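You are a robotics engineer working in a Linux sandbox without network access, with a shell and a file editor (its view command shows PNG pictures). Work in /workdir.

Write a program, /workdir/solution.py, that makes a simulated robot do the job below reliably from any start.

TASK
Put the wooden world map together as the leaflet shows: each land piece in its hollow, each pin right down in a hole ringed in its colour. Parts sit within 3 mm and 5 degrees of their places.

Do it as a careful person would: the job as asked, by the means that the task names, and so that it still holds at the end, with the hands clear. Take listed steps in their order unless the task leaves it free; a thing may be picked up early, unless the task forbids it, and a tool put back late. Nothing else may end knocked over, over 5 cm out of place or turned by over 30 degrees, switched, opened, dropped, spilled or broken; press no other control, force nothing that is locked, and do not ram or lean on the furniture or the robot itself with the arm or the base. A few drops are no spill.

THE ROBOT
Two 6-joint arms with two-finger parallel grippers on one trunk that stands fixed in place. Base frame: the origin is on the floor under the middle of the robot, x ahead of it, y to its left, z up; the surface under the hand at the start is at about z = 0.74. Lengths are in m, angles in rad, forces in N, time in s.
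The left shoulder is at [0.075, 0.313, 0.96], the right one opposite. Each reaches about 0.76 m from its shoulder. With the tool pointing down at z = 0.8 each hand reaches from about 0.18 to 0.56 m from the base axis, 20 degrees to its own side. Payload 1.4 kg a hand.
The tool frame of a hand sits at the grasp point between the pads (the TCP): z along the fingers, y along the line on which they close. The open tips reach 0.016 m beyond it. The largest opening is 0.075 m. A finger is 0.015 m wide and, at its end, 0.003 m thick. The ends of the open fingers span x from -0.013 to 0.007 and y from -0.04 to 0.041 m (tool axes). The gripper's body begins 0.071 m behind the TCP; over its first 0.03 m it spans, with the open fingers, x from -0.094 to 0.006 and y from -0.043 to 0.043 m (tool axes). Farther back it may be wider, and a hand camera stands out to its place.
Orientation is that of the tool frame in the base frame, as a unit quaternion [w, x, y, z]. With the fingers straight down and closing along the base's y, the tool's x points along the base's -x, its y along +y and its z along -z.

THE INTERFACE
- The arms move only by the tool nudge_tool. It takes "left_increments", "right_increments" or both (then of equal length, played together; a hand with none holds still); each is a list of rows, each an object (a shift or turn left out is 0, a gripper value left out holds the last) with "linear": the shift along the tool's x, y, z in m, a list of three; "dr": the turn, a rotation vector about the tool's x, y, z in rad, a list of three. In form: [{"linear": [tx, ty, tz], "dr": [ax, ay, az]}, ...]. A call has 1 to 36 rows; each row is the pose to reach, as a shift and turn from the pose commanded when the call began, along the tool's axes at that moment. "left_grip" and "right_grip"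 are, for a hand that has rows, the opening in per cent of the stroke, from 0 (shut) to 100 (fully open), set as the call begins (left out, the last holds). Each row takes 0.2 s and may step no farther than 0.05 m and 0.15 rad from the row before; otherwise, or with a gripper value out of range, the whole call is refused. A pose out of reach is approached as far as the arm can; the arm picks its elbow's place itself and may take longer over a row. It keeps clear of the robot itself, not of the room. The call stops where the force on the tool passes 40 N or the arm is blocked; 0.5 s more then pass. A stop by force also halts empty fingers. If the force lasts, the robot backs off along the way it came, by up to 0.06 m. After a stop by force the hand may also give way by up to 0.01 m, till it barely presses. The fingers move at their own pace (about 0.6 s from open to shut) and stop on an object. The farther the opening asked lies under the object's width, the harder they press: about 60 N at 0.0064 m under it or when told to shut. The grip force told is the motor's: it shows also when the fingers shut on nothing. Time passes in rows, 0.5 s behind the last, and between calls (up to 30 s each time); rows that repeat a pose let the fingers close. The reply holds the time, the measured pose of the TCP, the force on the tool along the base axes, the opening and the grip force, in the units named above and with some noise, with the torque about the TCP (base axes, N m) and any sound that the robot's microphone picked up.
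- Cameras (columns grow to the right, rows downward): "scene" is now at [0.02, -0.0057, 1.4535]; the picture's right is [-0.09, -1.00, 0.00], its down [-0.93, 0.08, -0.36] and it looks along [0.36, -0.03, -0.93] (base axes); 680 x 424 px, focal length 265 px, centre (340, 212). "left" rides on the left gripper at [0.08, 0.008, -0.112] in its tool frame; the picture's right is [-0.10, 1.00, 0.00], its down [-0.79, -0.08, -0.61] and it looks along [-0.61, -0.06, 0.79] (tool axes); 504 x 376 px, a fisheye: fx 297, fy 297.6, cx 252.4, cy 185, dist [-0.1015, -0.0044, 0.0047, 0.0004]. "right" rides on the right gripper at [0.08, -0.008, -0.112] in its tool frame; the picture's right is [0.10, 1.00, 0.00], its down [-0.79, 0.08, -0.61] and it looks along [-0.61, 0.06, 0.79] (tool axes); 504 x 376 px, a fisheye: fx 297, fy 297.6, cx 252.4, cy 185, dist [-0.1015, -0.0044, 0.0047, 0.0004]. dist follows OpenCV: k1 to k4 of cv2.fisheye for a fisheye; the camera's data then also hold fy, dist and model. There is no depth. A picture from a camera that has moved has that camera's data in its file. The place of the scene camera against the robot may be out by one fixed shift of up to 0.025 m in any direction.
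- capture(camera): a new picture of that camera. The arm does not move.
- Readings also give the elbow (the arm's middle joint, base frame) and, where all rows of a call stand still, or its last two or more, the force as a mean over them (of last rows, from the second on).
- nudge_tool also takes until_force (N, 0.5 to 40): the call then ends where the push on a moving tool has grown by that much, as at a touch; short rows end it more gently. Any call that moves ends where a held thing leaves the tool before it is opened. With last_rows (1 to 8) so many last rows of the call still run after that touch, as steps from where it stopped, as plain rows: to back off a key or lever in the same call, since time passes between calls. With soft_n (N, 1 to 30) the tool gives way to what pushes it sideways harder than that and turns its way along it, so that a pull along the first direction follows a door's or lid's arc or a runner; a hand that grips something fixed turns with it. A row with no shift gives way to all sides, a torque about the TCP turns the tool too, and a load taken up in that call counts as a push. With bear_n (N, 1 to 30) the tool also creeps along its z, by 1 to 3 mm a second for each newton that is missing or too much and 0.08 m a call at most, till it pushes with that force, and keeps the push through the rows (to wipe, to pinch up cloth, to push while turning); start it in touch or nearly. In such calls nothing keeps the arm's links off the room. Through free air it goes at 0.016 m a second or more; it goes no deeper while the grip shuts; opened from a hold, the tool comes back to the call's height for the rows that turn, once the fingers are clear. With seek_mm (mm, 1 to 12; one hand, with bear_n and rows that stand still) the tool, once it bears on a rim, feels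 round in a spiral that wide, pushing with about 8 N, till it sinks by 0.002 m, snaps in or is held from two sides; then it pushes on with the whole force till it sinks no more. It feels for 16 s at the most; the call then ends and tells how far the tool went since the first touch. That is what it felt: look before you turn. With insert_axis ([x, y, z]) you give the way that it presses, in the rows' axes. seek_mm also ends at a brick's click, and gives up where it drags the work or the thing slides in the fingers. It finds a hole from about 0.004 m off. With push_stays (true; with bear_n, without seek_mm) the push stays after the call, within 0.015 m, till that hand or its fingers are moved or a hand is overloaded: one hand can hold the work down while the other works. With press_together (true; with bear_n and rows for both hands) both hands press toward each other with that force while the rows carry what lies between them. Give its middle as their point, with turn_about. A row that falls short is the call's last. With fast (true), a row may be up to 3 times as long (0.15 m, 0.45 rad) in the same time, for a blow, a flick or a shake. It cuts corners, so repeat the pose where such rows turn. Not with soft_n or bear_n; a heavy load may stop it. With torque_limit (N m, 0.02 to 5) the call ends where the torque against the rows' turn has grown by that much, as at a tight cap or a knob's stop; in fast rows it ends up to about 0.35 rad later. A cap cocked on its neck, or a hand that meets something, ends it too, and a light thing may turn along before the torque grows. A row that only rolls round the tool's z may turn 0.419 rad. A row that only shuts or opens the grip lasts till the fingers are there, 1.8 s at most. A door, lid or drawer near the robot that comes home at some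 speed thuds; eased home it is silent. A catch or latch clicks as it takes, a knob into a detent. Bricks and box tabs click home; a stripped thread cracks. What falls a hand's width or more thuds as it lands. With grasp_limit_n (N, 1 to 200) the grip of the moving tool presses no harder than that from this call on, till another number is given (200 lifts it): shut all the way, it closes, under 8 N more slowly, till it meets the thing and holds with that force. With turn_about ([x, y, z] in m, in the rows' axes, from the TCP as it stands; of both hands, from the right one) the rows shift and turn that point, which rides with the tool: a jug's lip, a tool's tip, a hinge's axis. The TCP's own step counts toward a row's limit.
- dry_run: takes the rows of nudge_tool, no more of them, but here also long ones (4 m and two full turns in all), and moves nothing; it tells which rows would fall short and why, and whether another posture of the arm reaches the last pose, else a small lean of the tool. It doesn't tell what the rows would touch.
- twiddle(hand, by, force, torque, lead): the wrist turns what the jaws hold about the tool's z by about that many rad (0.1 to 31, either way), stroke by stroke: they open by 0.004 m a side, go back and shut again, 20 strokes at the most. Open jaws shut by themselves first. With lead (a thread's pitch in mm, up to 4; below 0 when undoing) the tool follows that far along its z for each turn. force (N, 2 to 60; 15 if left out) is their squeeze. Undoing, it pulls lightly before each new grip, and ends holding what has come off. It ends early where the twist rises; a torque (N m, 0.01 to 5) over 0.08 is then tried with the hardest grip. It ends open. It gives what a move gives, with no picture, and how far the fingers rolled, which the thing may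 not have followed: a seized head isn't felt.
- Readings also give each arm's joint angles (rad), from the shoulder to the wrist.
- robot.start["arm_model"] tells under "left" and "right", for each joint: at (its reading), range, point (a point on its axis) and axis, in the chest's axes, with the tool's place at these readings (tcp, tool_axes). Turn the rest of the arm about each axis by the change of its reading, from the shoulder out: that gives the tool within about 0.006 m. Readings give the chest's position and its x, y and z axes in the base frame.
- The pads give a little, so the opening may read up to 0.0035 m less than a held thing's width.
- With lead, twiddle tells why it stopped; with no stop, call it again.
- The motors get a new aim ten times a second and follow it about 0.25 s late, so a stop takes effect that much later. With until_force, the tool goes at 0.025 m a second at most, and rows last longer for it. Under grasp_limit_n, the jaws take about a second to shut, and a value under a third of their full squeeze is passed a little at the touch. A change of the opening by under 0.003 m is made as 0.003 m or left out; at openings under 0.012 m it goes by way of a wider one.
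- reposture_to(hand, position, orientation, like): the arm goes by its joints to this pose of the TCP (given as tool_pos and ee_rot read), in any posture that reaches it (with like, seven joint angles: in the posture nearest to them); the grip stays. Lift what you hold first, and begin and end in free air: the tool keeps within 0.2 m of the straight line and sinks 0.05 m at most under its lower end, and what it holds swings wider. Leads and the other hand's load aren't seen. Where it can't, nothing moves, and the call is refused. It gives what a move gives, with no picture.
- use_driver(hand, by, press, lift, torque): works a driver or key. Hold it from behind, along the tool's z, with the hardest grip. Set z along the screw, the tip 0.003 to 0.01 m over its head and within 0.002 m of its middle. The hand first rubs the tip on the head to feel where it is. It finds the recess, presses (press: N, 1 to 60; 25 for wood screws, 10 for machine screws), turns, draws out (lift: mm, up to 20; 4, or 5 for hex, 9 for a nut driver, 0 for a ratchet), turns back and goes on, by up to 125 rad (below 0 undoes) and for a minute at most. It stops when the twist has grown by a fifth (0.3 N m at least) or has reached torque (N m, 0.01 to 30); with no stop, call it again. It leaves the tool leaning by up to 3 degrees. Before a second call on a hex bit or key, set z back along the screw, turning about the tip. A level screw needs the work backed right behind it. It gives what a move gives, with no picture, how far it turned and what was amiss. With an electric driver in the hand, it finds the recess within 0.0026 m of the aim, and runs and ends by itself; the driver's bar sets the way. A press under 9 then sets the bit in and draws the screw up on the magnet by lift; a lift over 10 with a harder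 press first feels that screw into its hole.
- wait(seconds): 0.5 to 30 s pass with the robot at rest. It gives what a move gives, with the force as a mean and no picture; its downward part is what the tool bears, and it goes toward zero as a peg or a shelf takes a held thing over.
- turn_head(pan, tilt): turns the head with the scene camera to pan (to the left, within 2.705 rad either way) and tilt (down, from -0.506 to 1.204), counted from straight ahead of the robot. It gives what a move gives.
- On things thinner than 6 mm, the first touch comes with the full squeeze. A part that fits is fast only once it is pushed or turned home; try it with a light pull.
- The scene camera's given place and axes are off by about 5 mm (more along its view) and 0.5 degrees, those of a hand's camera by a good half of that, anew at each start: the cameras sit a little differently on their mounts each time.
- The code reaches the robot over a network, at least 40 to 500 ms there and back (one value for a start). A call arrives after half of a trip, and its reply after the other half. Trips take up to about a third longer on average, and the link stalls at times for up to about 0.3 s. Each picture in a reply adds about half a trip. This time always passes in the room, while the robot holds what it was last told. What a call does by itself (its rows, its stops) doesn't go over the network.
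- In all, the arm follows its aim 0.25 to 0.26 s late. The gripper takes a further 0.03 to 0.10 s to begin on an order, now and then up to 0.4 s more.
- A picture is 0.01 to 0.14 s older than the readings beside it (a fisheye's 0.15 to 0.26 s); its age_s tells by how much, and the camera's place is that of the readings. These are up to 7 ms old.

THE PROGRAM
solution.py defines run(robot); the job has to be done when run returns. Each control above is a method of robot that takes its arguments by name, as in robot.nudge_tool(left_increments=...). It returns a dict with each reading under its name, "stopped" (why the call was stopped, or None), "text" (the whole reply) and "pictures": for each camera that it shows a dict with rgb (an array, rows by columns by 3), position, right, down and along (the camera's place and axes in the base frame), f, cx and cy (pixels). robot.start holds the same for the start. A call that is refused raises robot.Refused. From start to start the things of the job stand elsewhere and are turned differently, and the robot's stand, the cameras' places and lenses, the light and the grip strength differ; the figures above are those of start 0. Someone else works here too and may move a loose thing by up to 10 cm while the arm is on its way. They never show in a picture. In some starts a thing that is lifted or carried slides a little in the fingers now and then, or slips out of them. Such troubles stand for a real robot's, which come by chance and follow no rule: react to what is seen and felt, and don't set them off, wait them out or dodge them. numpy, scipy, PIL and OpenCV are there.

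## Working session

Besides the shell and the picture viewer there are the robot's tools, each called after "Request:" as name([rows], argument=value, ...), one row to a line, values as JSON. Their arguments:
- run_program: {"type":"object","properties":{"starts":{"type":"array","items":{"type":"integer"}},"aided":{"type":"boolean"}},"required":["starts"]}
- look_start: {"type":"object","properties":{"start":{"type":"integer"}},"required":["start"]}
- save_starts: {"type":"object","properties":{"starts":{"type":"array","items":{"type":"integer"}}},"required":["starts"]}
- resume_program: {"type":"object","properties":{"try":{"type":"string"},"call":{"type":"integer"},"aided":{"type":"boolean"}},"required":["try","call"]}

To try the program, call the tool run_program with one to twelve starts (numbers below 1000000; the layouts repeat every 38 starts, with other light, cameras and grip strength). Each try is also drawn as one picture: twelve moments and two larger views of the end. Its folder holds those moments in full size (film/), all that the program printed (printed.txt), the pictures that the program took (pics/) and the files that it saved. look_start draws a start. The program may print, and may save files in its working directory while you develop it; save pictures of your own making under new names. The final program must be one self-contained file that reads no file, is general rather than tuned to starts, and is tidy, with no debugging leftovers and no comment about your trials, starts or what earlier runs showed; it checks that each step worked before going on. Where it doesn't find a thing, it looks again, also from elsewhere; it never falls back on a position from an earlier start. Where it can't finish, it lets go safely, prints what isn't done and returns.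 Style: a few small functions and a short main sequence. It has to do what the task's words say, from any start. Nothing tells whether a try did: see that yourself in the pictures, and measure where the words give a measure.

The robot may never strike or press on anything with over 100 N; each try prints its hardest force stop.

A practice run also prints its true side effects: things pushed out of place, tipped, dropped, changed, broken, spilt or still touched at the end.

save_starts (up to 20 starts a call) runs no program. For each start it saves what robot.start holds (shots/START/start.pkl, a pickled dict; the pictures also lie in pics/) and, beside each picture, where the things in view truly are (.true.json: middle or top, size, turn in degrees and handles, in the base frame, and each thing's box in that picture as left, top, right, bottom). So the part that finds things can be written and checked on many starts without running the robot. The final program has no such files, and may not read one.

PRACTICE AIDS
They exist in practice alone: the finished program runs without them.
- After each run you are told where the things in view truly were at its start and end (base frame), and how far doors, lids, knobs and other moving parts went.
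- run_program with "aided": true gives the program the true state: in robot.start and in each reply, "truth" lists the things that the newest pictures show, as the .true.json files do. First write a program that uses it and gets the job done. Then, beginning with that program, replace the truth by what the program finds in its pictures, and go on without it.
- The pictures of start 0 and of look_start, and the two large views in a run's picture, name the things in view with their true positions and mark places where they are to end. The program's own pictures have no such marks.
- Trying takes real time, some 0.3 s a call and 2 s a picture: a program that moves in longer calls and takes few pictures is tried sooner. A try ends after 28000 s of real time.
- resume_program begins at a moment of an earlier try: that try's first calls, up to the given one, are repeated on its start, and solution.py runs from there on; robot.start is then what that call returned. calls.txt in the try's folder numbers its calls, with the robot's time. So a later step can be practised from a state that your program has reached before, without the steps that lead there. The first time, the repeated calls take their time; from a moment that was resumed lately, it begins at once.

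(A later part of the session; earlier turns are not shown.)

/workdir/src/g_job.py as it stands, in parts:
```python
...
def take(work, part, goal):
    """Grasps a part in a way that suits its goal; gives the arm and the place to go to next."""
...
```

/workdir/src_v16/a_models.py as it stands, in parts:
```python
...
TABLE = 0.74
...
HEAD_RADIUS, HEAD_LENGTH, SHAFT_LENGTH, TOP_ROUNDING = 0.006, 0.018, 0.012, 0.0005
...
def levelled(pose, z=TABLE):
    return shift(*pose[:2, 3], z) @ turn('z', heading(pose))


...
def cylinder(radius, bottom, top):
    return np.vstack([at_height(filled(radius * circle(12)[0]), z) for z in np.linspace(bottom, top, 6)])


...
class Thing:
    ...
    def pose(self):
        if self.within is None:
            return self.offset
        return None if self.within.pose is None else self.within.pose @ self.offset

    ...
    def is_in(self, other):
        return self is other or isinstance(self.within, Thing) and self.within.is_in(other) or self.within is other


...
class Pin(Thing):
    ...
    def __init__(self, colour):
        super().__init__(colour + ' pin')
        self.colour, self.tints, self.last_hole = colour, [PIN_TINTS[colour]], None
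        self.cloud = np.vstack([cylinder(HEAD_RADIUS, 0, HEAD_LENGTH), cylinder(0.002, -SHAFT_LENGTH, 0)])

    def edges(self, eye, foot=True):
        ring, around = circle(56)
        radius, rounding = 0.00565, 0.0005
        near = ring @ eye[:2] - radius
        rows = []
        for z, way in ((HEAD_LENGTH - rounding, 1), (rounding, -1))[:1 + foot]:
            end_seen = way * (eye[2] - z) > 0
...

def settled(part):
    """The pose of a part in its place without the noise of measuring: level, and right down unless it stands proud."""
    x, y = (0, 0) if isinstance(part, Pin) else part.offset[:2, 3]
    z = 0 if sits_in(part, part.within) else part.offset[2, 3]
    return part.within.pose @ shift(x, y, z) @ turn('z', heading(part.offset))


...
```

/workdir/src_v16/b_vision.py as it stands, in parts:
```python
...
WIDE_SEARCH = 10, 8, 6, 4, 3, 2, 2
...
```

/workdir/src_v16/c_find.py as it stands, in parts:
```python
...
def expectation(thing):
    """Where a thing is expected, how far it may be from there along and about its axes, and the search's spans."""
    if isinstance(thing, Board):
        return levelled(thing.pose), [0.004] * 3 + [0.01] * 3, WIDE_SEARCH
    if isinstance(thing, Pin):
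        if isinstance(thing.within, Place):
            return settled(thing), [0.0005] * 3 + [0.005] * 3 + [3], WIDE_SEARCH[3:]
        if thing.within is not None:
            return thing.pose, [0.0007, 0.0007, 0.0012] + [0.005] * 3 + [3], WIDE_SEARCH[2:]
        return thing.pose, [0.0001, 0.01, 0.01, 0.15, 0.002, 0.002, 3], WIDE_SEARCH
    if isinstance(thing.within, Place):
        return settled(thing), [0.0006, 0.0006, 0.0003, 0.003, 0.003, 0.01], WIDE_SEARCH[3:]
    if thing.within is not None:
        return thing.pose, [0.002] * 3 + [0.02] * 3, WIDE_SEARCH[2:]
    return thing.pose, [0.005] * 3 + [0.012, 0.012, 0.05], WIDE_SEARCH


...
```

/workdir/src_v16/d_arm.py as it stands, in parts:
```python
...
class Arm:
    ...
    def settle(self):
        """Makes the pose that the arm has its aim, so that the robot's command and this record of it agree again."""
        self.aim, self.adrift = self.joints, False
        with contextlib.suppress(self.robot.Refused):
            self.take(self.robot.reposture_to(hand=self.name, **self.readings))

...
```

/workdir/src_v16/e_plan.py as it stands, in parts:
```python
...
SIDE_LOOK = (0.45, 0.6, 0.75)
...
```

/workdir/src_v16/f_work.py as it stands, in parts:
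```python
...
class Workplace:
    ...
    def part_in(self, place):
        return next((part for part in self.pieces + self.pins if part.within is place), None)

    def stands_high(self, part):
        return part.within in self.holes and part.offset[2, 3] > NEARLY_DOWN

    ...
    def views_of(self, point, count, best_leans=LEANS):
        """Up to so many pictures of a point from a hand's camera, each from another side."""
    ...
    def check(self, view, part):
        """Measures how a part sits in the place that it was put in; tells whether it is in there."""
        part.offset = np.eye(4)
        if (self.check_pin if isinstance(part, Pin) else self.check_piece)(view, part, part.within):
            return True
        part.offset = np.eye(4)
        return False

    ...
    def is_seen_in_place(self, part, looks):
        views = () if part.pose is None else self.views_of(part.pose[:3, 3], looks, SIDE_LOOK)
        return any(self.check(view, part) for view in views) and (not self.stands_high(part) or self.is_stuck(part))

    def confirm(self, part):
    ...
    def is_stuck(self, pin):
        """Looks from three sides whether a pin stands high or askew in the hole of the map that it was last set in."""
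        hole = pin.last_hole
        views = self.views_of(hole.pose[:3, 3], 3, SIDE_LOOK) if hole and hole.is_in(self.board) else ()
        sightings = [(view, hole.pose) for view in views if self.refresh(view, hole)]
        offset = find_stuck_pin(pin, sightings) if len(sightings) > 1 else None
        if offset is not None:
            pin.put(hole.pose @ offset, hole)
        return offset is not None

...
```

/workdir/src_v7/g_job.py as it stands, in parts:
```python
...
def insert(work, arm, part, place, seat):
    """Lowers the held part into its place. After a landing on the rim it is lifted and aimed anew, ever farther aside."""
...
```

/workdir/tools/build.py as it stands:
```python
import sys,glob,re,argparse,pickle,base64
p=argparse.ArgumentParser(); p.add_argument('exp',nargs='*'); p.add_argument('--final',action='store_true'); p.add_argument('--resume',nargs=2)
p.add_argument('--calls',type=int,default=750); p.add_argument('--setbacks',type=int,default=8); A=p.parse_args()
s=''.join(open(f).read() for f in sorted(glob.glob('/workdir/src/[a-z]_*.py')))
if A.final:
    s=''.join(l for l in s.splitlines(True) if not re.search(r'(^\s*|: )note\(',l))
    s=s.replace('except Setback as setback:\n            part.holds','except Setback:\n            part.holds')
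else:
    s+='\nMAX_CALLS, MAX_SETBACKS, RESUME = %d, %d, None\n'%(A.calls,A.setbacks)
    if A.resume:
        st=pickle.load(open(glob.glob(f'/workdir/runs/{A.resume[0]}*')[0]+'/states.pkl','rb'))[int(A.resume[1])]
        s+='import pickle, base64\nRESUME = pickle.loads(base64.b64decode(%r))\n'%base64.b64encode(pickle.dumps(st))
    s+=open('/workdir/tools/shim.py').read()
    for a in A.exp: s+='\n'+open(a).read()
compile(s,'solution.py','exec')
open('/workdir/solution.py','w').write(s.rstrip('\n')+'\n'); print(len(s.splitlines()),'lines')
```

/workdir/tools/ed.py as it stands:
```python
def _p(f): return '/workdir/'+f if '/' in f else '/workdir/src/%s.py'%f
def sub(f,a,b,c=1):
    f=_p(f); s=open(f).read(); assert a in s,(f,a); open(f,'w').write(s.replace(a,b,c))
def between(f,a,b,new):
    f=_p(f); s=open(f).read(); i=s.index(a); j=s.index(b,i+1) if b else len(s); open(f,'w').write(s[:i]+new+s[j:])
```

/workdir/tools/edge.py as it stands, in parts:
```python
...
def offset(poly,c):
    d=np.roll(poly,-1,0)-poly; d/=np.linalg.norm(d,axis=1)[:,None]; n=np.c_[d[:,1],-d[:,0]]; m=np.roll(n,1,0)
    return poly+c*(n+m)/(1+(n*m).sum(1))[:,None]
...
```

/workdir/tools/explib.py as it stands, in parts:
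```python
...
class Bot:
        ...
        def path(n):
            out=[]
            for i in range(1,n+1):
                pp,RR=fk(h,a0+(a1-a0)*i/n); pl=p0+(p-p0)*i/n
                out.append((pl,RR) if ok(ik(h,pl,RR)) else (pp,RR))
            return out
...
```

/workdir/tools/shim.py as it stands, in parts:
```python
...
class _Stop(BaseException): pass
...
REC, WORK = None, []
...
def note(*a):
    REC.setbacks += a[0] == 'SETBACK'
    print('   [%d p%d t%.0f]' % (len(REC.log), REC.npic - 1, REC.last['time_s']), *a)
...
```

View /workdir/v/m.png

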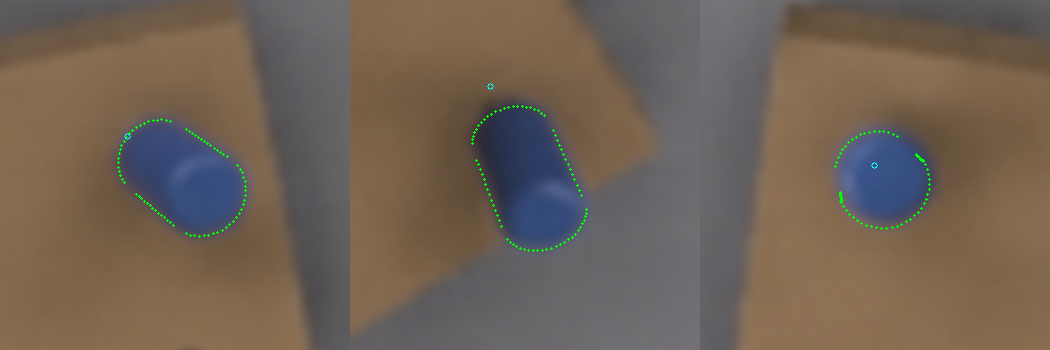

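```bash
cd /workdir && python - <<'EOF'
import sys; sys.path.insert(0,'tools')
from ed import *
sub('a_models','''cylinder(0.002, -SHAFT_LENGTH, 0)])

''','''cylinder(0.002, -SHAFT_LENGTH, 0)])

    def put(self, pose, within=None):
        super().put(pose, within)
        if isinstance(within, Place):
            self.last_hole = within

''')
sub('a_models','''def settled(part):
''','''def is_askew(part):
    return isinstance(part, Pin) and part.offset[2, 2] < 0.98


def settled(part):
''')
sub('c_find','return settled(thing), [0.0005] * 3 + [0.005] * 3 + [3], WIDE_SEARCH[3:]','return thing.pose if is_askew(thing) else settled(thing), [0.0005] * 3 + [0.005] * 3 + [3], WIDE_SEARCH[3:]')
sub('f_work','''        return any(self.check(view, part) for view in views) and (not self.stands_high(part) or self.is_stuck(part))
''','''        seen = any(self.check(view, part) for view in views)
        return self.is_stuck(part) if seen and (self.stands_high(part) or is_askew(part)) else seen
''')
sub('f_work','''in the hole of the map that it was last set in."""
        hole = pin.last_hole
        views = self.views_of(hole.pose[:3, 3], 3, SIDE_LOOK) if hole and hole.is_in(self.board) else ()
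''','''in the hole that it was last in."""
        hole = pin.last_hole
        if hole is None or hole in self.holes and not hole.is_in(self.board) or self.part_in(hole) not in (None, pin):
            return False
        views = self.views_of(hole.pose[:3, 3], 3, SIDE_LOOK)
''')
EOF
grep -n "put(None)" src/*.py; sed -n 26,41p tools/shim.py | cut -c1-220
cat > tools/x_788.py <<'EOF'
_restore = restore
def restore(w, state):
    _restore(w, state)
    for a in w.arms:
        a.take(REC.start); a.aim = a.joints; a.settle()
    pin = [p for p in w.pins if p.colour == 'blue' and p.within in w.holder.holes][0]
    pin.last_hole = pin.within
    pin.put(levelled(pin.pose, TABLE + pin.thick) @ pin.under_top)
_bring2 = bring
def bring(work, part, goal):
    _bring2(work, part, goal)
    raise _Stop()
EOF
python tools/build.py tools/x_788.py --resume 070_start788 453 --calls 110
```

```text
src/f_work.py:258:                known.put(None)
src/f_work.py:270:            thing.put(None)
src/g_job.py:316:        part.put(None)
            return out
        return call
REC, WORK = None, []
def _everything(w): return [w.board, w.holder, w.leaflet, *w.pieces, *w.pins], [*(p.hollow for p in w.pieces), *w.holes, *w.holder.holes, *w.arms, None]
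def snapshot(w):
    things, places = _everything(w)
    return dict(things=[(t.offset, places.index(t.within)) for t in things], arms=[{k: v for k, v in vars(a).items() if k != 'robot'} for a in w.arms],
                work=dict(head_error=w.head_error, head_doubt=w.head_doubt, not_table=w.not_table), unparked=[w.arms.index(a) for a in w.unparked],
                cameras={c: {a: b for a, b in p.items() if a != 'rgb'} for c, p in REC.start['pictures'].items()})
def restore(w, state):
    things, places = _everything(w)
    for t, (offset, k) in zip(things, state['things']): t.offset, t.within = offset, places[k]
    for a, d in zip(w.arms, state['arms']): vars(a).update(d)
    vars(w).update(state['work']); w.unparked = [w.arms[k] for k in state['unparked']]
def get_bearings(work):
    WORK[:] = [work]
1939 lines
```

Request:
resume_program(try="070_start788", call=457, aided=true)

```text
start 788: the program ran to its end; ended at 1348 s after 45 calls; force stops 0; side effects: none; picture: runs/072_start788/film.png
truly, at the start (base frame, m): map board middle [0.34, -0.14, 0.749], turned -86.0 degrees; north america piece middle [0.212, 0.192, 0.756], turned -80.0 degrees; south america piece middle [0.334, 0.279, 0.747], turned -122.0 degrees; greenland piece middle [0.357, 0.143, 0.747], turned 112.0 degrees; africa piece middle [0.435, -0.444, 0.756], turned -78.0 degrees; europe piece middle [0.505, -0.608, 0.747], turned 106.0 degrees; asia piece middle [0.27, -0.53, 0.756], turned -86.0 degrees; australia piece middle [0.604, -0.413, 0.747], turned 166.0 degrees; blue map pin middle [0.454, 0.272, 0.761], turned -92.0 degrees; green map pin middle [0.453, 0.236, 0.761], turned -92.0 degrees; red map pin middle [0.451, 0.2, 0.761], turned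 -92.0 degrees; yellow map pin middle [0.45, 0.164, 0.761], turned -92.0 degrees; blue map pin middle [0.49, 0.271, 0.761], turned -92.0 degrees; green map pin middle [0.489, 0.235, 0.761], turned -92.0 degrees; red map pin middle [0.487, 0.199, 0.761], turned -92.0 degrees; yellow map pin middle [0.486, 0.163, 0.761], turned -92.0 degrees
truly, at the end (base frame, m): map board middle [0.34, -0.14, 0.749], turned -86.0 degrees; north america piece middle [0.371, 0.001, 0.77], turned -87.0 degrees; south america piece middle [0.286, -0.068, 0.761], turned -86.0 degrees; greenland piece middle [0.419, -0.075, 0.761], turned -86.0 degrees; africa piece middle [0.322, -0.153, 0.77], turned -87.0 degrees; europe piece middle [0.4, -0.159, 0.761], turned -87.0 degrees; asia piece middle [0.388, -0.256, 0.77], turned -87.0 degrees; australia piece middle [0.293, -0.293, 0.761], turned -86.0 degrees; blue map pin middle [0.368, -0.029, 0.771], turned -160.0 degrees; green map pin middle [0.299, -0.067, 0.771], turned -146.0 degrees; red map pin middle [0.445, 0.193, 0.761], turned -68.0 degrees; yellow map pin middle [0.298, -0.166, 0.771], turned 110.0 degrees; blue map pin middle [0.294, -0.294, 0.771], turned -157.0 degrees; green map pin middle [0.374, -0.26, 0.771], turned -146.0 degrees; red map pin middle [0.403, -0.173, 0.771], turned -136.0 degrees; yellow map pin middle [0.365, -0.222, 0.771], turned -136.0 degrees
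] plan blue pin right to hole in North America [ 0.36 -0.03] cost 0.48 hold 0 lean 0.15 leeway 0.0
   [37 p11 t1327]   refresh board 0.99 [ 1.11  1.23  0.47 -4.8   7.19  5.  ] 
   [37 p11 t1327]   refresh North America 1.00 [ 0.25 -0.03 -0.18 -1.32 -2.71 -3.01] 
   [39 p11 t1331] at [-1.02 -0.16 -0.88 -1.26 -4.24  4.29] [ 0.2 -0.3  0.3]
   [41 p11 t1339] PUSHED 1 [-2.94 28.55 14.06 -6.84 -0.34  2.99] [ 0.7 -0.5  5.2] 28
   [45 p12 t1347]   refresh board 1.00 [-0.6  -0.46 -0.04  0.34  1.17 -1.38] 
   [45 p12 t1347]   refresh North America 1.00 [ 0.27 -0.07 -0.02  1.27  1.36 -0.82] 
   [45 p12 t1347]   refresh blue pin 1.00 [-0.16 -0.13 -0.67  0.69 -0.37  0.01] 
   [45 p12 t1347]   refresh blue pin 1.00 [-0.15 -0.15 -0.63  0.72 -0.33  0.01] 
   [45 p12 t1347]   refresh blue pin 0.40 [-0.21 -0.17  7.08  0.71 -0.94  0.02] LOW
   [45 p12 t1347] CHECK blue pin proud 0.2 T[0.368, -0.029] [0.756, 0.786] t0
BUDGET USED UP
                                                                                                                                                                                                                                                                                                                                                                                                                                                                                                                                                                                                                                                                                                                                                                                                                                                                                                                                                                                                                                                                                                                                                                                                                                                                                                                                                                                                                                                                                                                                 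                           
real 297 s, cpu 7 s, setbacks 0 undone ['the red pin of North America']
```

```bash
cd /workdir && python tools/build.py --final && awk 'length>120' solution.py | wc -l; grep -c "note(\|truth\|pickle" solution.py; diff final_069.py solution.py; cp solution.py final_073.py; cp -r src src_v17; head -34 runs/072_start788/printed.txt | cut -c1-150; grep -n "def check(" -A8 solution.py
```

```text
1833 lines
0
0
268a269,273
>     def put(self, pose, within=None):
>         super().put(pose, within)
>         if isinstance(within, Place):
>             self.last_hole = within
> 
344a350,353
> def is_askew(part):
>     return isinstance(part, Pin) and part.offset[2, 2] < 0.98
> 
> 
580c589
<             return settled(thing), [0.0005] * 3 + [0.005] * 3 + [3], WIDE_SEARCH[3:]
---
>             return thing.pose if is_askew(thing) else settled(thing), [0.0005] * 3 + [0.005] * 3 + [3], WIDE_SEARCH[3:]
1399c1408,1409
<         return any(self.check(view, part) for view in views) and (not self.stands_high(part) or self.is_stuck(part))
---
>         seen = any(self.check(view, part) for view in views)
>         return self.is_stuck(part) if seen and (self.stands_high(part) or is_askew(part)) else seen
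1412c1422
<         """Looks from three sides whether a pin stands high or askew in the hole of the map that it was last set in."""
---
>         """Looks from three sides whether a pin stands high or askew in the hole that it was last in."""
1414c1424,1426
<         views = self.views_of(hole.pose[:3, 3], 3, SIDE_LOOK) if hole and hole.is_in(self.board) else ()
---
>         if hole is None or hole in self.holes and not hole.is_in(self.board) or self.part_in(hole) not in (None, pin):
>             return False
>         views = self.views_of(hole.pose[:3, 3], 3, SIDE_LOOK)
   [2 p-1 t1235] BRING blue pin hole in North America cpu 2
   [4 p0 t1239]   refresh pin holder 1.00 [-6.15  4.4   1.17  7.2   2.46 86.56] 
   [6 p1 t1244]   refresh pin holder 0.95 [ 0.35 -0.78  0.79 -5.49  3.4  -6.92] 
   [8 p2 t1251]   refresh pin holder 1.00 [ 2.38  0.28 -1.27 19.42  4.03  0.97] 
   [8 p2 t1251] STUCK score 0.96 [5.53 0.   0.4 ] [True, True, True] T[0.441, 0.269] [0.749, 0.783] t19
   [8 p2 t1251] plan blue pin left to hole in North America [ 0.36 -0.03] cost 0.52 hold 0 lean 0.40 leeway 0.0
   [10 p3 t1259]   refresh pin holder 1.00 [ -0.79   2.53   0.48 -10.15  -1.9    3.68] 
   [10 p3 t1259]   refresh blue pin 1.00 [-1.2   0.27 -0.22 -0.11 -4.26  0.06] 
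   [11 p3 t1262] at [ 0.03 -0.87 -1.69  2.52 -3.44  3.27] [-0.2  0.   0. ]
   [12 p4 t1262]   refresh pin holder 1.00 [-1.54  0.08 -0.29 -0.7  -0.7  -3.88] 
   [12 p4 t1262]   refresh blue pin 1.00 [ 0.08 -0.09  0.06  0.05 -1.1   0.  ] 
   [14 p4 t1266] at [ 0.71  0.43  0.51  2.42 -0.18  0.68] [0.  0.8 0. ]
   [15 p4 t1268] width 12.0 11.4
   [16 p5 t1268]   refresh pin holder 0.96 [-0.22 -0.61 -0.49  0.19  0.56  2.93] 
   [19 p6 t1277]   refresh blue pin 0.52 [-0.05 -0.    0.01  0.    0.   -0.  ] LOW
   [19 p6 t1277]   refresh blue pin UNSEEN
   [19 p6 t1277]   refresh board 0.98 [-3.07 -0.97 -0.43  8.9  -4.8  -1.26] 
   [19 p6 t1277]   refresh North America 1.00 [ 0.02 -0.13  0.16  0.03  1.62  3.09] 
   [19 p6 t1277] HOVER blue pin sag [ 0.21  2.36 -2.74]
   [21 p7 t1280]   refresh blue pin 0.52 [ 0.39  0.02 -0.12 -0.03  0.16  0.  ] LOW
   [21 p7 t1280]   refresh blue pin UNSEEN
   [21 p7 t1280]   refresh board 0.99 [-0.08  0.24  0.74 -0.58 -1.05  0.04] 
   [21 p7 t1280]   refresh North America 1.00 [ 0.03 -0.01 -0.05  0.08 -0.51  0.74] 
   [21 p7 t1280] INSERT blue pin [-2.73  0.26 13.3 ] [11.25  5.08  1.2 ] [ 0.3 -1.   0.1] T[0.366, -0.03] [0.77, 0.8] t2
   [23 p8 t1285]   refresh blue pin 0.45 [ 0.29  0.03 -0.09 -0.01  0.16 -0.  ] LOW
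   [23 p8 t1285]   refresh blue pin UNSEEN
   [23 p8 t1285]   refresh board 0.98 [ 0.33 -0.05 -1.6  -0.97  1.31 -0.46] 
   [23 p8 t1285]   refresh North America 0.99 [ 0.02 -0.02 -0.03  0.12  0.54  0.27] 
   [23 p8 t1285] INSERT blue pin [ 1.74 -2.36 11.45] [-7.02  2.75 -2.41] [ 0.5 -1.3  7.3] T[0.37, -0.032] [0.768, 0.798] t1
   [26 p9 t1293]   refresh blue pin 0.68 [ 0.19 -0.08  0.14  0.03  0.17  0.  ] 
   [26 p9 t1293]   refresh blue pin UNSEEN
   [26 p9 t1293]   refresh board 0.97 [-0.26  0.19  0.6  -1.13 -1.78  2.71] 
   [26 p9 t1293]   refresh North America 0.99 [-0.24 -0.07 -0.11 -0.38  0.34 -7.49] 
   [26 p9 t1293] INSERT blue pin [0.01 0.55 8.24] [0.51 0.2  3.88] [ 0.4 -0.6  4.8] T[0.368, -0.029] [0.765, 0.795] t1
1324:    def check(self, view, part):
1325-        """Measures how a part sits in the place that it was put in; tells whether it is in there."""
1326-        part.offset = np.eye(4)
1327-        if (self.check_pin if isinstance(part, Pin) else self.check_piece)(view, part, part.within):
1328-            return True
1329-        part.offset = np.eye(4)
1330-        return False
1331-
1332-    def check_piece(self, view, piece, hollow):
```

Request:
run_program(starts=[796,797,773,817,826,829,805,815,818,822,807,832])

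```text
start 796: the program ran to its end; ended at 1341 s after 581 calls; force stops 0; side effects: none; picture: runs/073_start796/film.png
truly, at the start (base frame, m): map board middle [0.415, 0.018, 0.749], turned -94.0 degrees; north america piece middle [0.294, 0.384, 0.756], turned -83.0 degrees; south america piece middle [0.286, 0.544, 0.747], turned -94.0 degrees; greenland piece middle [0.416, 0.333, 0.747], turned -1.0 degrees; africa piece middle [0.447, -0.294, 0.756], turned -71.0 degrees; europe piece middle [0.577, -0.337, 0.747], turned -97.0 degrees; asia piece middle [0.308, -0.369, 0.756], turned -94.0 degrees; australia piece middle [0.747, -0.194, 0.747], turned 63.0 degrees; blue map pin middle [0.487, 0.42, 0.761], turned -88.0 degrees; green map pin middle [0.489, 0.384, 0.761], turned -88.0 degrees; red map pin middle [0.49, 0.348, 0.761], turned -88.0 degrees; yellow map pin middle [0.491, 0.312, 0.761], turned -88.0 degrees; blue map pin middle [0.523, 0.421, 0.761], turned -88.0 degrees; green map pin middle [0.525, 0.385, 0.761], turned -88.0 degrees; red map pin middle [0.526, 0.349, 0.761], turned -88.0 degrees; yellow map pin middle [0.527, 0.313, 0.761], turned -88.0 degrees
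truly, at the end (base frame, m): map board middle [0.416, 0.018, 0.749], turned -94.0 degrees; north america piece middle [0.464, 0.153, 0.77], turned -94.0 degrees; south america piece middle [0.371, 0.096, 0.761], turned -94.0 degrees; greenland piece middle [0.503, 0.072, 0.761], turned -94.0 degrees; africa piece middle [0.397, 0.006, 0.77], turned -94.0 degrees; europe piece middle [0.472, -0.008, 0.761], turned -94.0 degrees; asia piece middle [0.449, -0.104, 0.77], turned -94.0 degrees; australia piece middle [0.35, -0.128, 0.761], turned -94.0 degrees; blue map pin middle [0.351, -0.129, 0.771], turned 95.0 degrees; green map pin middle [0.434, -0.106, 0.771], turned -144.0 degrees; red map pin middle [0.473, -0.022, 0.771], turned -124.0 degrees; yellow map pin middle [0.431, -0.067, 0.771], turned 116.0 degrees; blue map pin middle [0.457, 0.124, 0.771], turned -172.0 degrees; green map pin middle [0.384, 0.095, 0.771], turned -92.0 degrees; red map pin middle [0.461, 0.155, 0.771], turned -97.0 degrees; yellow map pin middle [0.371, -0.003, 0.771], turned -133.0 degrees
The map is complete.

start 797: the program ran to its end; ended at 1308 s after 604 calls; force stops 0; side effects: none; picture: runs/073_start797/film.png
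truly, at the start (base frame, m): map board middle [0.322, -0.206, 0.749], turned -93.0 degrees; north america piece middle [0.254, 0.163, 0.756], turned -96.0 degrees; south america piece middle [0.379, 0.25, 0.747], turned 83.0 degrees; greenland piece middle [0.392, 0.071, 0.747], turned -79.0 degrees; africa piece middle [0.339, -0.516, 0.756], turned -83.0 degrees; europe piece middle [0.48, -0.554, 0.747], turned -128.0 degrees; asia piece middle [0.184, -0.555, 0.756], turned -102.0 degrees; australia piece middle [0.539, -0.455, 0.747], turned -104.0 degrees; blue map pin middle [0.505, 0.218, 0.761], turned -110.0 degrees; green map pin middle [0.493, 0.184, 0.761], turned -110.0 degrees; red map pin middle [0.48, 0.15, 0.761], turned -110.0 degrees; yellow map pin middle [0.468, 0.116, 0.761], turned -110.0 degrees; blue map pin middle [0.539, 0.206, 0.761], turned -110.0 degrees; green map pin middle [0.526, 0.172, 0.761], turned -110.0 degrees; red map pin middle [0.514, 0.138, 0.761], turned -110.0 degrees; yellow map pin middle [0.502, 0.104, 0.761], turned -110.0 degrees
truly, at the end (base frame, m): map board middle [0.322, -0.206, 0.749], turned -93.0 degrees; north america piece middle [0.369, -0.069, 0.77], turned -93.0 degrees; south america piece middle [0.275, -0.129, 0.761], turned -93.0 degrees; greenland piece middle [0.408, -0.15, 0.761], turned -92.0 degrees; africa piece middle [0.303, -0.218, 0.77], turned -93.0 degrees; europe piece middle [0.379, -0.232, 0.761], turned -92.0 degrees; asia piece middle [0.357, -0.327, 0.77], turned -93.0 degrees; australia piece middle [0.259, -0.354, 0.761], turned -93.0 degrees; blue map pin middle [0.362, -0.099, 0.771], turned 106.0 degrees; green map pin middle [0.288, -0.129, 0.771], turned -83.0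 degrees; red map pin middle [0.366, -0.067, 0.771], turned 167.0 degrees; yellow map pin middle [0.277, -0.227, 0.771], turned -151.0 degrees; blue map pin middle [0.26, -0.355, 0.771], turned -174.0 degrees; green map pin middle [0.342, -0.33, 0.771], turned 137.0 degrees; red map pin middle [0.38, -0.246, 0.771], turned -153.0 degrees; yellow map pin middle [0.338, -0.291, 0.771], turned -110.0 degrees
The map is complete.

start 773: the program ran to its end; ended at 1403 s after 538 calls; force stops 0; side effects: none; picture: runs/073_start773/film.png
truly, at the start (base frame, m): map board middle [0.379, -0.119, 0.749], turned -89.0 degrees; north america piece middle [0.247, 0.201, 0.756], turned -78.0 degrees; south america piece middle [0.429, 0.387, 0.747], turned 17.0 degrees; greenland piece middle [0.383, 0.198, 0.747], turned 93.0 degrees; africa piece middle [0.44, -0.448, 0.756], turned -86.0 degrees; europe piece middle [0.486, -0.566, 0.747], turned 65.0 degrees; asia piece middle [0.284, -0.477, 0.756], turned -78.0 degrees; australia piece middle [0.59, -0.33, 0.747], turned 66.0 degrees; blue map pin middle [0.459, 0.293, 0.761], turned -83.0 degrees; green map pin middle [0.463, 0.257, 0.761], turned -83.0 degrees; red map pin middle [0.468, 0.221, 0.761], turned -83.0 degrees; yellow map pin middle [0.472, 0.186, 0.761], turned -83.0 degrees; blue map pin middle [0.495, 0.297, 0.761], turned -83.0 degrees; green map pin middle [0.499, 0.262, 0.761], turned -83.0 degrees; red map pin middle [0.503, 0.226, 0.761], turned -83.0 degrees; yellow map pin middle [0.508, 0.19, 0.761], turned -83.0 degrees
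truly, at the end (base frame, m): map board middle [0.379, -0.119, 0.749], turned -89.0 degrees; north america piece middle [0.415, 0.02, 0.77], turned -89.0 degrees; south america piece middle [0.326, -0.045, 0.761], turned -89.0 degrees; greenland piece middle [0.461, -0.057, 0.761], turned -88.0 degrees; africa piece middle [0.36, -0.132, 0.77], turned -89.0 degrees; europe piece middle [0.438, -0.14, 0.761], turned -89.0 degrees; asia piece middle [0.423, -0.238, 0.77], turned -89.0 degrees; australia piece middle [0.326, -0.271, 0.761], turned -89.0 degrees; blue map pin middle [0.411, -0.01, 0.771], turned 161.0 degrees; green map pin middle [0.338, -0.045, 0.771], turned -159.0 degrees; red map pin middle [0.412, 0.022, 0.771], turned -169.0 degrees; yellow map pin middle [0.335, -0.143, 0.771], turned -129.0 degrees; blue map pin middle [0.327, -0.271, 0.771], turned -139.0 degrees; green map pin middle [0.408, -0.242, 0.771], turned -138.0 degrees; red map pin middle [0.439, -0.155, 0.771], turned -120.0 degrees; yellow map pin middle [0.401, -0.203, 0.771], turned -129.0 degrees
The map is complete.

start 817: the program ran to its end; ended at 1170 s after 532 calls; force stops 0; side effects: none; picture: runs/073_start817/film.png
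truly, at the start (base frame, m): map board middle [0.316, -0.112, 0.749], turned -93.0 degrees; north america piece middle [0.265, 0.241, 0.756], turned -86.0 degrees; south america piece middle [0.42, 0.315, 0.747], turned -109.0 degrees; greenland piece middle [0.51, 0.084, 0.747], turned 15.0 degrees; africa piece middle [0.378, -0.428, 0.756], turned -97.0 degrees; europe piece middle [0.369, -0.579, 0.747], turned 131.0 degrees; asia piece middle [0.242, -0.466, 0.756], turned -97.0 degrees; australia piece middle [0.499, -0.436, 0.747], turned -24.0 degrees; blue map pin middle [0.564, 0.258, 0.761], turned -91.0 degrees; green map pin middle [0.563, 0.222, 0.761], turned -91.0 degrees; red map pin middle [0.563, 0.186, 0.761], turned -91.0 degrees; yellow map pin middle [0.563, 0.15, 0.761], turned -91.0 degrees; blue map pin middle [0.6, 0.257, 0.761], turned -91.0 degrees; green map pin middle [0.599, 0.221, 0.761], turned -91.0 degrees; red map pin middle [0.599, 0.185, 0.761], turned -91.0 degrees; yellow map pin middle [0.599, 0.149, 0.761], turned -91.0 degrees
truly, at the end (base frame, m): map board middle [0.316, -0.112, 0.749], turned -93.0 degrees; north america piece middle [0.363, 0.024, 0.77], turned -93.0 degrees; south america piece middle [0.27, -0.034, 0.761], turned -94.0 degrees; greenland piece middle [0.403, -0.058, 0.761], turned -94.0 degrees; africa piece middle [0.298, -0.124, 0.77], turned -93.0 degrees; europe piece middle [0.373, -0.138, 0.761], turned -93.0 degrees; asia piece middle [0.351, -0.234, 0.77], turned -93.0 degrees; australia piece middle [0.251, -0.259, 0.761], turned -93.0 degrees; blue map pin middle [0.356, -0.006, 0.771], turned -24.0 degrees; green map pin middle [0.282, -0.035, 0.771], turned -44.0 degrees;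 red map pin middle [0.36, 0.026, 0.771], turned -10.0 degrees; yellow map pin middle [0.272, -0.134, 0.771], turned -133.0 degrees; blue map pin middle [0.252, -0.26, 0.771], turned -154.0 degrees; green map pin middle [0.336, -0.236, 0.771], turned -143.0 degrees; red map pin middle [0.374, -0.152, 0.771], turned -143.0 degrees; yellow map pin middle [0.332, -0.197, 0.771], turned -134.0 degrees
The map is complete.

start 826: the program ran to its end; ended at 1151 s after 534 calls; force stops 0; side effects: none; picture: runs/073_start826/film.png
truly, at the start (base frame, m): map board middle [0.34, -0.14, 0.749], turned -86.0 degrees; north america piece middle [0.212, 0.192, 0.756], turned -80.0 degrees; south america piece middle [0.335, 0.279, 0.747], turned -122.0 degrees; greenland piece middle [0.357, 0.143, 0.747], turned 112.0 degrees; africa piece middle [0.435, -0.445, 0.756], turned -78.0 degrees; europe piece middle [0.504, -0.609, 0.747], turned 106.0 degrees; asia piece middle [0.27, -0.53, 0.756], turned -86.0 degrees; australia piece middle [0.604, -0.413, 0.747], turned 166.0 degrees; blue map pin middle [0.454, 0.272, 0.761], turned -92.0 degrees; green map pin middle [0.453, 0.236, 0.761], turned -92.0 degrees; red map pin middle [0.451, 0.2, 0.761], turned -92.0 degrees; yellow map pin middle [0.45, 0.164, 0.761], turned -92.0 degrees; blue map pin middle [0.49, 0.27, 0.761], turned -92.0 degrees; green map pin middle [0.489, 0.234, 0.761], turned -92.0 degrees; red map pin middle [0.487, 0.198, 0.761], turned -92.0 degrees; yellow map pin middle [0.486, 0.162, 0.761], turned -92.0 degrees
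truly, at the end (base frame, m): map board middle [0.34, -0.14, 0.749], turned -86.0 degrees; north america piece middle [0.371, 0.0, 0.77], turned -87.0 degrees; south america piece middle [0.286, -0.068, 0.761], turned -86.0 degrees; greenland piece middle [0.42, -0.076, 0.761], turned -86.0 degrees; africa piece middle [0.323, -0.153, 0.77], turned -87.0 degrees; europe piece middle [0.4, -0.159, 0.761], turned -87.0 degrees; asia piece middle [0.388, -0.257, 0.77], turned -87.0 degrees; australia piece middle [0.294, -0.294, 0.761], turned -87.0 degrees; green map pin middle [0.299, -0.067, 0.771], turned -146.0 degrees; red map pin middle [0.368, 0.002, 0.771], turned -117.0 degrees; yellow map pin middle [0.298, -0.166, 0.771], turned -136.0 degrees; blue map pin middle [0.295, -0.295, 0.771], turned -157.0 degrees; green map pin middle [0.374, -0.261, 0.771], turned -146.0 degrees; yellow map pin middle [0.366, -0.222, 0.771], turned -138.0 degrees
The map is complete.

start 829: the program ran to its end; ended at 1096 s after 554 calls; force stops 0; side effects: none; picture: runs/073_start829/film.png
truly, at the start (base frame, m): map board middle [0.4, -0.031, 0.749], turned -86.0 degrees; north america piece middle [0.263, 0.346, 0.756], turned -70.0 degrees; south america piece middle [0.241, 0.47, 0.747], turned -75.0 degrees; greenland piece middle [0.39, 0.301, 0.747], turned -112.0 degrees; africa piece middle [0.474, -0.325, 0.756], turned -70.0 degrees; europe piece middle [0.568, -0.431, 0.747], turned -163.0 degrees; asia piece middle [0.328, -0.387, 0.756], turned -85.0 degrees; australia piece middle [0.702, -0.263, 0.747], turned -68.0 degrees; blue map pin middle [0.513, 0.384, 0.761], turned -89.0 degrees; green map pin middle [0.513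, 0.348, 0.761], turned -89.0 degrees; red map pin middle [0.514, 0.312, 0.761], turned -89.0 degrees; yellow map pin middle [0.514, 0.277, 0.761], turned -89.0 degrees; blue map pin middle [0.549, 0.385, 0.761], turned -89.0 degrees; green map pin middle [0.549, 0.349, 0.761], turned -89.0 degrees; red map pin middle [0.55, 0.313, 0.761], turned -89.0 degrees; yellow map pin middle [0.55, 0.277, 0.761], turned -89.0 degrees
truly, at the end (base frame, m): map board middle [0.401, -0.031, 0.749], turned -86.0 degrees; north america piece middle [0.431, 0.109, 0.77], turned -86.0 degrees; south america piece middle [0.346, 0.04, 0.761], turned -86.0 degrees; greenland piece middle [0.479, 0.035, 0.761], turned -85.0 degrees; africa piece middle [0.384, -0.045, 0.77], turned -86.0 degrees; europe piece middle [0.46, -0.048, 0.761], turned -86.0 degrees; asia piece middle [0.45, -0.148, 0.77], turned -86.0 degrees; australia piece middle [0.356, -0.184, 0.761], turned -86.0 degrees; blue map pin middle [0.357, -0.185, 0.771], turned -156.0 degrees; green map pin middle [0.358, 0.041, 0.771], turned -146.0 degrees; red map pin middle [0.427, 0.111, 0.771], turned -116.0 degrees; yellow map pin middle [0.36, -0.058, 0.771], turned -126.0 degrees; blue map pin middle [0.428, 0.079, 0.771], turned 154.0 degrees; green map pin middle [0.435, -0.152, 0.771], turned -146.0 degrees; yellow map pin middle [0.426, -0.114, 0.771], turned -137.0 degrees
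The map is complete.

start 805: the program ran to its end; ended at 1432 s after 605 calls; force stops 0; side effects: none; picture: runs/073_start805/film.png
truly, at the start (base frame, m): map board middle [0.374, -0.057, 0.749], turned -94.0 degrees; north america piece middle [0.311, 0.27, 0.756], turned -92.0 degrees; south america piece middle [0.435, 0.315, 0.747], turned -82.0 degrees; greenland piece middle [0.46, 0.23, 0.747], turned -18.0 degrees; africa piece middle [0.44, -0.436, 0.756], turned 77.0 degrees; europe piece middle [0.306, -0.572, 0.747], turned 14.0 degrees; asia piece middle [0.259, -0.423, 0.756], turned -101.0 degrees; australia piece middle [0.564, -0.355, 0.747], turned 0.0 degrees; blue map pin middle [0.566, 0.309, 0.761], turned -103.0 degrees; green map pin middle [0.558, 0.274, 0.761], turned -103.0 degrees; red map pin middle [0.55, 0.239, 0.761], turned -103.0 degrees; yellow map pin middle [0.542, 0.204, 0.761], turned -103.0 degrees; blue map pin middle [0.601, 0.301, 0.761], turned -103.0 degrees; green map pin middle [0.593, 0.266, 0.761], turned -103.0 degrees; red map pin middle [0.585, 0.231, 0.761], turned -103.0 degrees; map leaflet middle [0.738, 0.003, 0.873], turned -95.0 degrees
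truly, at the end (base frame, m): map board middle [0.374, -0.057, 0.749], turned -94.0 degrees; north america piece middle [0.423, 0.079, 0.77], turned -94.0 degrees; south america piece middle [0.329, 0.022, 0.761], turned -94.0 degrees; greenland piece middle [0.462, -0.003, 0.761], turned -95.0 degrees; africa piece middle [0.355, -0.068, 0.77], turned -94.0 degrees; europe piece middle [0.431, -0.083, 0.761], turned -94.0 degrees; asia piece middle [0.407, -0.179, 0.77], turned -95.0 degrees; australia piece middle [0.308, -0.203, 0.761], turned -94.0 degrees; blue map pin middle [0.309, -0.203, 0.771], turned -164.0 degrees; green map pin middle [0.392, -0.181, 0.771], turned -155.0 degrees; red map pin middle [0.431, -0.097, 0.771], turned -154.0 degrees; yellow map pin middle [0.389, -0.142, 0.771], turned -144.0 degrees; blue map pin middle [0.416, 0.049, 0.771], turned -135.0 degrees; green map pin middle [0.342, 0.021, 0.771], turned -145.0 degrees; red map pin middle [0.42, 0.081, 0.771], turned -31.0 degrees; yellow map pin middle [0.329, -0.077, 0.771], turned -118.0 degrees
The map is complete.

start 815: the program ran to its end; ended at 1291 s after 597 calls; force stops 0; side effects: none; picture: runs/073_start815/film.png
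truly, at the start (base frame, m): map board middle [0.325, -0.067, 0.749], turned -89.0 degrees; north america piece middle [0.23, 0.274, 0.756], turned -91.0 degrees; south america piece middle [0.405, 0.411, 0.747], turned -38.0 degrees; greenland piece middle [0.336, 0.238, 0.747], turned -49.0 degrees; africa piece middle [0.351, -0.38, 0.756], turned -85.0 degrees; europe piece middle [0.294, -0.529, 0.747], turned -134.0 degrees; asia piece middle [0.187, -0.447, 0.756], turned -97.0 degrees; australia piece middle [0.51, -0.387, 0.747], turned -80.0 degrees; blue map pin middle [0.409, 0.301, 0.746], turned -38.0 degrees; green map pin middle [0.487, 0.277, 0.761], turned -96.0 degrees; red map pin middle [0.484, 0.241, 0.761], turned -96.0 degrees; yellow map pin middle [0.437, 0.202, 0.746], turned 96.0 degrees; blue map pin middle [0.527, 0.309, 0.761], turned -96.0 degrees; green map pin middle [0.523, 0.273, 0.761], turned -96.0 degrees; red map pin middle [0.519, 0.238, 0.761], turned -96.0 degrees; yellow map pin middle [0.516, 0.202, 0.761], turned -96.0 degrees
truly, at the end (base frame, m): map board middle [0.325, -0.067, 0.749], turned -89.0 degrees; north america piece middle [0.362, 0.072, 0.77], turned -89.0 degrees; south america piece middle [0.272, 0.007, 0.761], turned -89.0 degrees; greenland piece middle [0.407, -0.005, 0.761], turned -89.0 degrees; africa piece middle [0.307, -0.081, 0.77], turned -89.0 degrees; europe piece middle [0.384, -0.087, 0.761], turned -88.0 degrees; asia piece middle [0.368, -0.185, 0.77], turned -89.0 degrees; australia piece middle [0.272, -0.218, 0.761], turned -89.0 degrees; blue map pin middle [0.357, 0.042, 0.771], turned -40.0 degrees; green map pin middle [0.353, -0.189, 0.771], turned -148.0 degrees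; yellow map pin middle [0.282, -0.092, 0.771], turned 177.0 degrees; blue map pin middle [0.273, -0.219, 0.771], turned -169.0 degrees; green map pin middle [0.285, 0.008, 0.771], turned -139.0 degrees; red map pin middle [0.358, 0.074, 0.771], turned -129.0 degrees; yellow map pin middle [0.347, -0.15, 0.771], turned -139.0 degrees
The map is complete.

start 818: the program ran to its end; ended at 1616 s after 646 calls; force stops 0; side effects: none; picture: runs/073_start818/film.png
truly, at the start (base frame, m): map board middle [0.396, 0.017, 0.749], turned -91.0 degrees; north america piece middle [0.223, 0.339, 0.756], turned -86.0 degrees; south america piece middle [0.34, 0.5, 0.747], turned -22.0 degrees; greenland piece middle [0.327, 0.336, 0.747], turned -83.0 degrees; africa piece middle [0.502, -0.275, 0.756], turned -78.0 degrees; europe piece middle [0.526, -0.447, 0.747], turned 111.0 degrees; asia piece middle [0.294, -0.371, 0.756], turned -89.0 degrees; australia piece middle [0.643, -0.367, 0.747], turned -100.0 degrees; blue map pin middle [0.564, 0.346, 0.761], turned -84.0 degrees; green map pin middle [0.567, 0.31, 0.761], turned -84.0 degrees; red map pin middle [0.571, 0.274, 0.761], turned -84.0 degrees; yellow map pin middle [0.429, 0.311, 0.746], turned -148.0 degrees; green map pin middle [0.603, 0.313, 0.761], turned -84.0 degrees; red map pin middle [0.607, 0.278, 0.761], turned -84.0 degrees; yellow map pin middle [0.412, 0.375, 0.746], turned -18.0 degrees; pin holder middle [0.587, 0.294, 0.749], turned -84.0 degrees
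truly, at the end (base frame, m): map board middle [0.397, 0.017, 0.749], turned -91.0 degrees; north america piece middle [0.439, 0.154, 0.77], turned -91.0 degrees; south america piece middle [0.347, 0.093, 0.761], turned -91.0 degrees; greenland piece middle [0.481, 0.075, 0.761], turned -91.0 degrees; africa piece middle [0.379, 0.004, 0.77], turned -91.0 degrees; europe piece middle [0.455, -0.007, 0.761], turned -91.0 degrees; asia piece middle [0.435, -0.104, 0.77], turned -91.0 degrees; australia piece middle [0.339, -0.133, 0.761], turned -91.0 degrees; blue map pin middle [0.433, 0.124, 0.771], turned -29.0 degrees; green map pin middle [0.36, 0.092, 0.771], turned -41.0 degrees; red map pin middle [0.435, 0.156, 0.771], turned -27.0 degrees; yellow map pin middle [0.416, -0.067, 0.771], turned -23.0 degrees; blue map pin middle [0.34, -0.133, 0.771], turned -151.0 degrees; green map pin middle [0.421, -0.107, 0.771], turned -141.0 degrees; red map pin middle [0.456, -0.022, 0.771], turned -120.0 degrees; yellow map pin middle [0.353, -0.007, 0.771], turned -102.0 degrees
The map is complete.

start 822: the program ran to its end; ended at 1525 s after 617 calls; force stops 0; side effects: none; picture: runs/073_start822/film.png
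truly, at the start (base frame, m): map board middle [0.428, 0.043, 0.749], turned -85.0 degrees; north america piece middle [0.298, 0.351, 0.756], turned -70.0 degrees; south america piece middle [0.557, 0.54, 0.747], turned -115.0 degrees; greenland piece middle [0.445, 0.32, 0.747], turned -152.0 degrees; africa piece middle [0.553, -0.269, 0.756], turned -78.0 degrees; europe piece middle [0.529, -0.376, 0.747], turned -179.0 degrees; asia piece middle [0.369, -0.366, 0.756], turned -97.0 degrees; australia piece middle [0.635, -0.058, 0.747], turned -30.0 degrees; blue map pin middle [0.443, 0.377, 0.746], turned 174.0 degrees; green map pin middle [0.561, 0.354, 0.761], turned -88.0 degrees; red map pin middle [0.562, 0.318, 0.761], turned -88.0 degrees; yellow map pin middle [0.563, 0.282, 0.761], turned -88.0 degrees; blue map pin middle [0.596, 0.391, 0.761], turned -88.0 degrees; green map pin middle [0.597, 0.355, 0.761], turned -88.0 degrees; red map pin middle [0.598, 0.319, 0.761], turned -88.0 degrees; yellow map pin middle [0.599, 0.283, 0.761], turned -88.0 degrees
truly, at the end (base frame, m): map board middle [0.428, 0.043, 0.749], turned -85.0 degrees; north america piece middle [0.457, 0.184, 0.77], turned -86.0 degrees; south america piece middle [0.373, 0.115, 0.761], turned -86.0 degrees; greenland piece middle [0.507, 0.11, 0.761], turned -85.0 degrees; africa piece middle [0.411, 0.029, 0.77], turned -85.0 degrees; europe piece middle [0.488, 0.026, 0.761], turned -85.0 degrees; asia piece middle [0.478, -0.072, 0.77], turned -86.0 degrees; australia piece middle [0.384, -0.111, 0.761], turned -84.0 degrees; blue map pin middle [0.455, 0.154, 0.771], turned 154.0 degrees; green map pin middle [0.385, 0.116, 0.771], turned -35.0 degrees; red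 map pin middle [0.454, 0.185, 0.771], turned -15.0 degrees; yellow map pin middle [0.387, 0.016, 0.771], turned -35.0 degrees; blue map pin middle [0.385, -0.111, 0.771], turned -155.0 degrees; green map pin middle [0.464, -0.076, 0.771], turned -135.0 degrees; red map pin middle [0.491, 0.012, 0.771], turned -125.0 degrees; yellow map pin middle [0.455, -0.038, 0.771], turned -125.0 degrees
The map is complete.

start 807: the program ran to its end; ended at 1345 s after 611 calls; force stops 0; side effects: none; picture: runs/073_start807/film.png
truly, at the start (base frame, m): map board middle [0.362, -0.128, 0.749], turned -93.0 degrees; north america piece middle [0.244, 0.256, 0.756], turned -93.0 degrees; south america piece middle [0.333, 0.38, 0.747], turned -101.0 degrees; greenland piece middle [0.405, 0.214, 0.747], turned 130.0 degrees; africa piece middle [0.364, -0.435, 0.756], turned -76.0 degrees; europe piece middle [0.546, -0.539, 0.747], turned -155.0 degrees; asia piece middle [0.229, -0.484, 0.756], turned -92.0 degrees; australia piece middle [0.533, -0.451, 0.747], turned -116.0 degrees; blue map pin middle [0.518, 0.252, 0.761], turned -82.0 degrees; green map pin middle [0.523, 0.216, 0.761], turned -82.0 degrees; red map pin middle [0.528, 0.181, 0.761], turned -82.0 degrees; yellow map pin middle [0.509, 0.148, 0.746], turned 6.0 degrees; blue map pin middle [0.554, 0.257, 0.761], turned -82.0 degrees; green map pin middle [0.559, 0.221, 0.761], turned -82.0 degrees; red map pin middle [0.564, 0.186, 0.761], turned -82.0 degrees; yellow map pin middle [0.569, 0.15, 0.761], turned -82.0 degrees
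truly, at the end (base frame, m): map board middle [0.362, -0.128, 0.749], turned -93.0 degrees; north america piece middle [0.409, 0.009, 0.77], turned -93.0 degrees; south america piece middle [0.315, -0.05, 0.761], turned -93.0 degrees; greenland piece middle [0.449, -0.072, 0.761], turned -92.0 degrees; africa piece middle [0.343, -0.14, 0.77], turned -93.0 degrees; europe piece middle [0.42, -0.153, 0.761], turned -93.0 degrees; asia piece middle [0.397, -0.25, 0.77], turned -93.0 degrees; australia piece middle [0.3, -0.275, 0.761], turned -93.0 degrees; blue map pin middle [0.403, -0.021, 0.771], turned -132.0 degrees; green map pin middle [0.328, -0.051, 0.771], turned -124.0 degrees; red map pin middle [0.406, 0.011, 0.771], turned -92.0 degrees; yellow map pin middle [0.317, -0.149, 0.771], turned -124.0 degrees; blue map pin middle [0.301, -0.276, 0.771], turned -143.0 degrees; green map pin middle [0.382, -0.252, 0.771], turned -133.0 degrees; red map pin middle [0.421, -0.167, 0.771], turned -123.0 degrees; yellow map pin middle [0.378, -0.213, 0.771], turned -112.0 degrees
The map is complete.

start 832: the program ran to its end; ended at 1706 s after 628 calls; force stops 0; side effects: none; picture: runs/073_start832/film.png
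truly, at the start (base frame, m): map board middle [0.44, -0.128, 0.749], turned -91.0 degrees; north america piece middle [0.357, 0.211, 0.756], turned -88.0 degrees; south america piece middle [0.484, 0.324, 0.747], turned -3.0 degrees; greenland piece middle [0.49, 0.222, 0.747], turned 103.0 degrees; africa piece middle [0.422, -0.429, 0.756], turned -84.0 degrees; europe piece middle [0.39, -0.593, 0.747], turned 177.0 degrees; asia piece middle [0.273, -0.516, 0.756], turned -93.0 degrees; australia piece middle [0.485, -0.547, 0.747], turned -167.0 degrees; blue map pin middle [0.593, 0.246, 0.761], turned -96.0 degrees; green map pin middle [0.589, 0.21, 0.761], turned -96.0 degrees; red map pin middle [0.585, 0.174, 0.761], turned -96.0 degrees; yellow map pin middle [0.581, 0.138, 0.761], turned -96.0 degrees; blue map pin middle [0.629, 0.242, 0.761], turned -96.0 degrees; green map pin middle [0.625, 0.206, 0.761], turned -96.0 degrees; red map pin middle [0.621, 0.17, 0.761], turned -96.0 degrees; map leaflet middle [0.777, -0.158, 0.873], turned -107.0 degrees
truly, at the end (base frame, m): map board middle [0.44, -0.128, 0.749], turned -91.0 degrees; north america piece middle [0.483, 0.009, 0.77], turned -92.0 degrees; south america piece middle [0.391, -0.051, 0.761], turned -91.0 degrees; greenland piece middle [0.525, -0.07, 0.761], turned -91.0 degrees; africa piece middle [0.421, -0.141, 0.77], turned -91.0 degrees; europe piece middle [0.498, -0.152, 0.761], turned -91.0 degrees; asia piece middle [0.477, -0.249, 0.77], turned -91.0 degrees; australia piece middle [0.38, -0.278, 0.761], turned -91.0 degrees; blue map pin middle [0.381, -0.278, 0.771], turned -152.0 degrees; red map pin middle [0.499, -0.166, 0.771], turned -132.0 degrees; yellow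 map pin middle [0.458, -0.213, 0.771], turned -130.0 degrees; blue map pin middle [0.477, -0.021, 0.771], turned -114.0 degrees; green map pin middle [0.403, -0.052, 0.771], turned -148.0 degrees; red map pin middle [0.48, 0.01, 0.771], turned -122.0 degrees; yellow map pin middle [0.396, -0.151, 0.771], turned -36.0 degrees
The map is complete.
```

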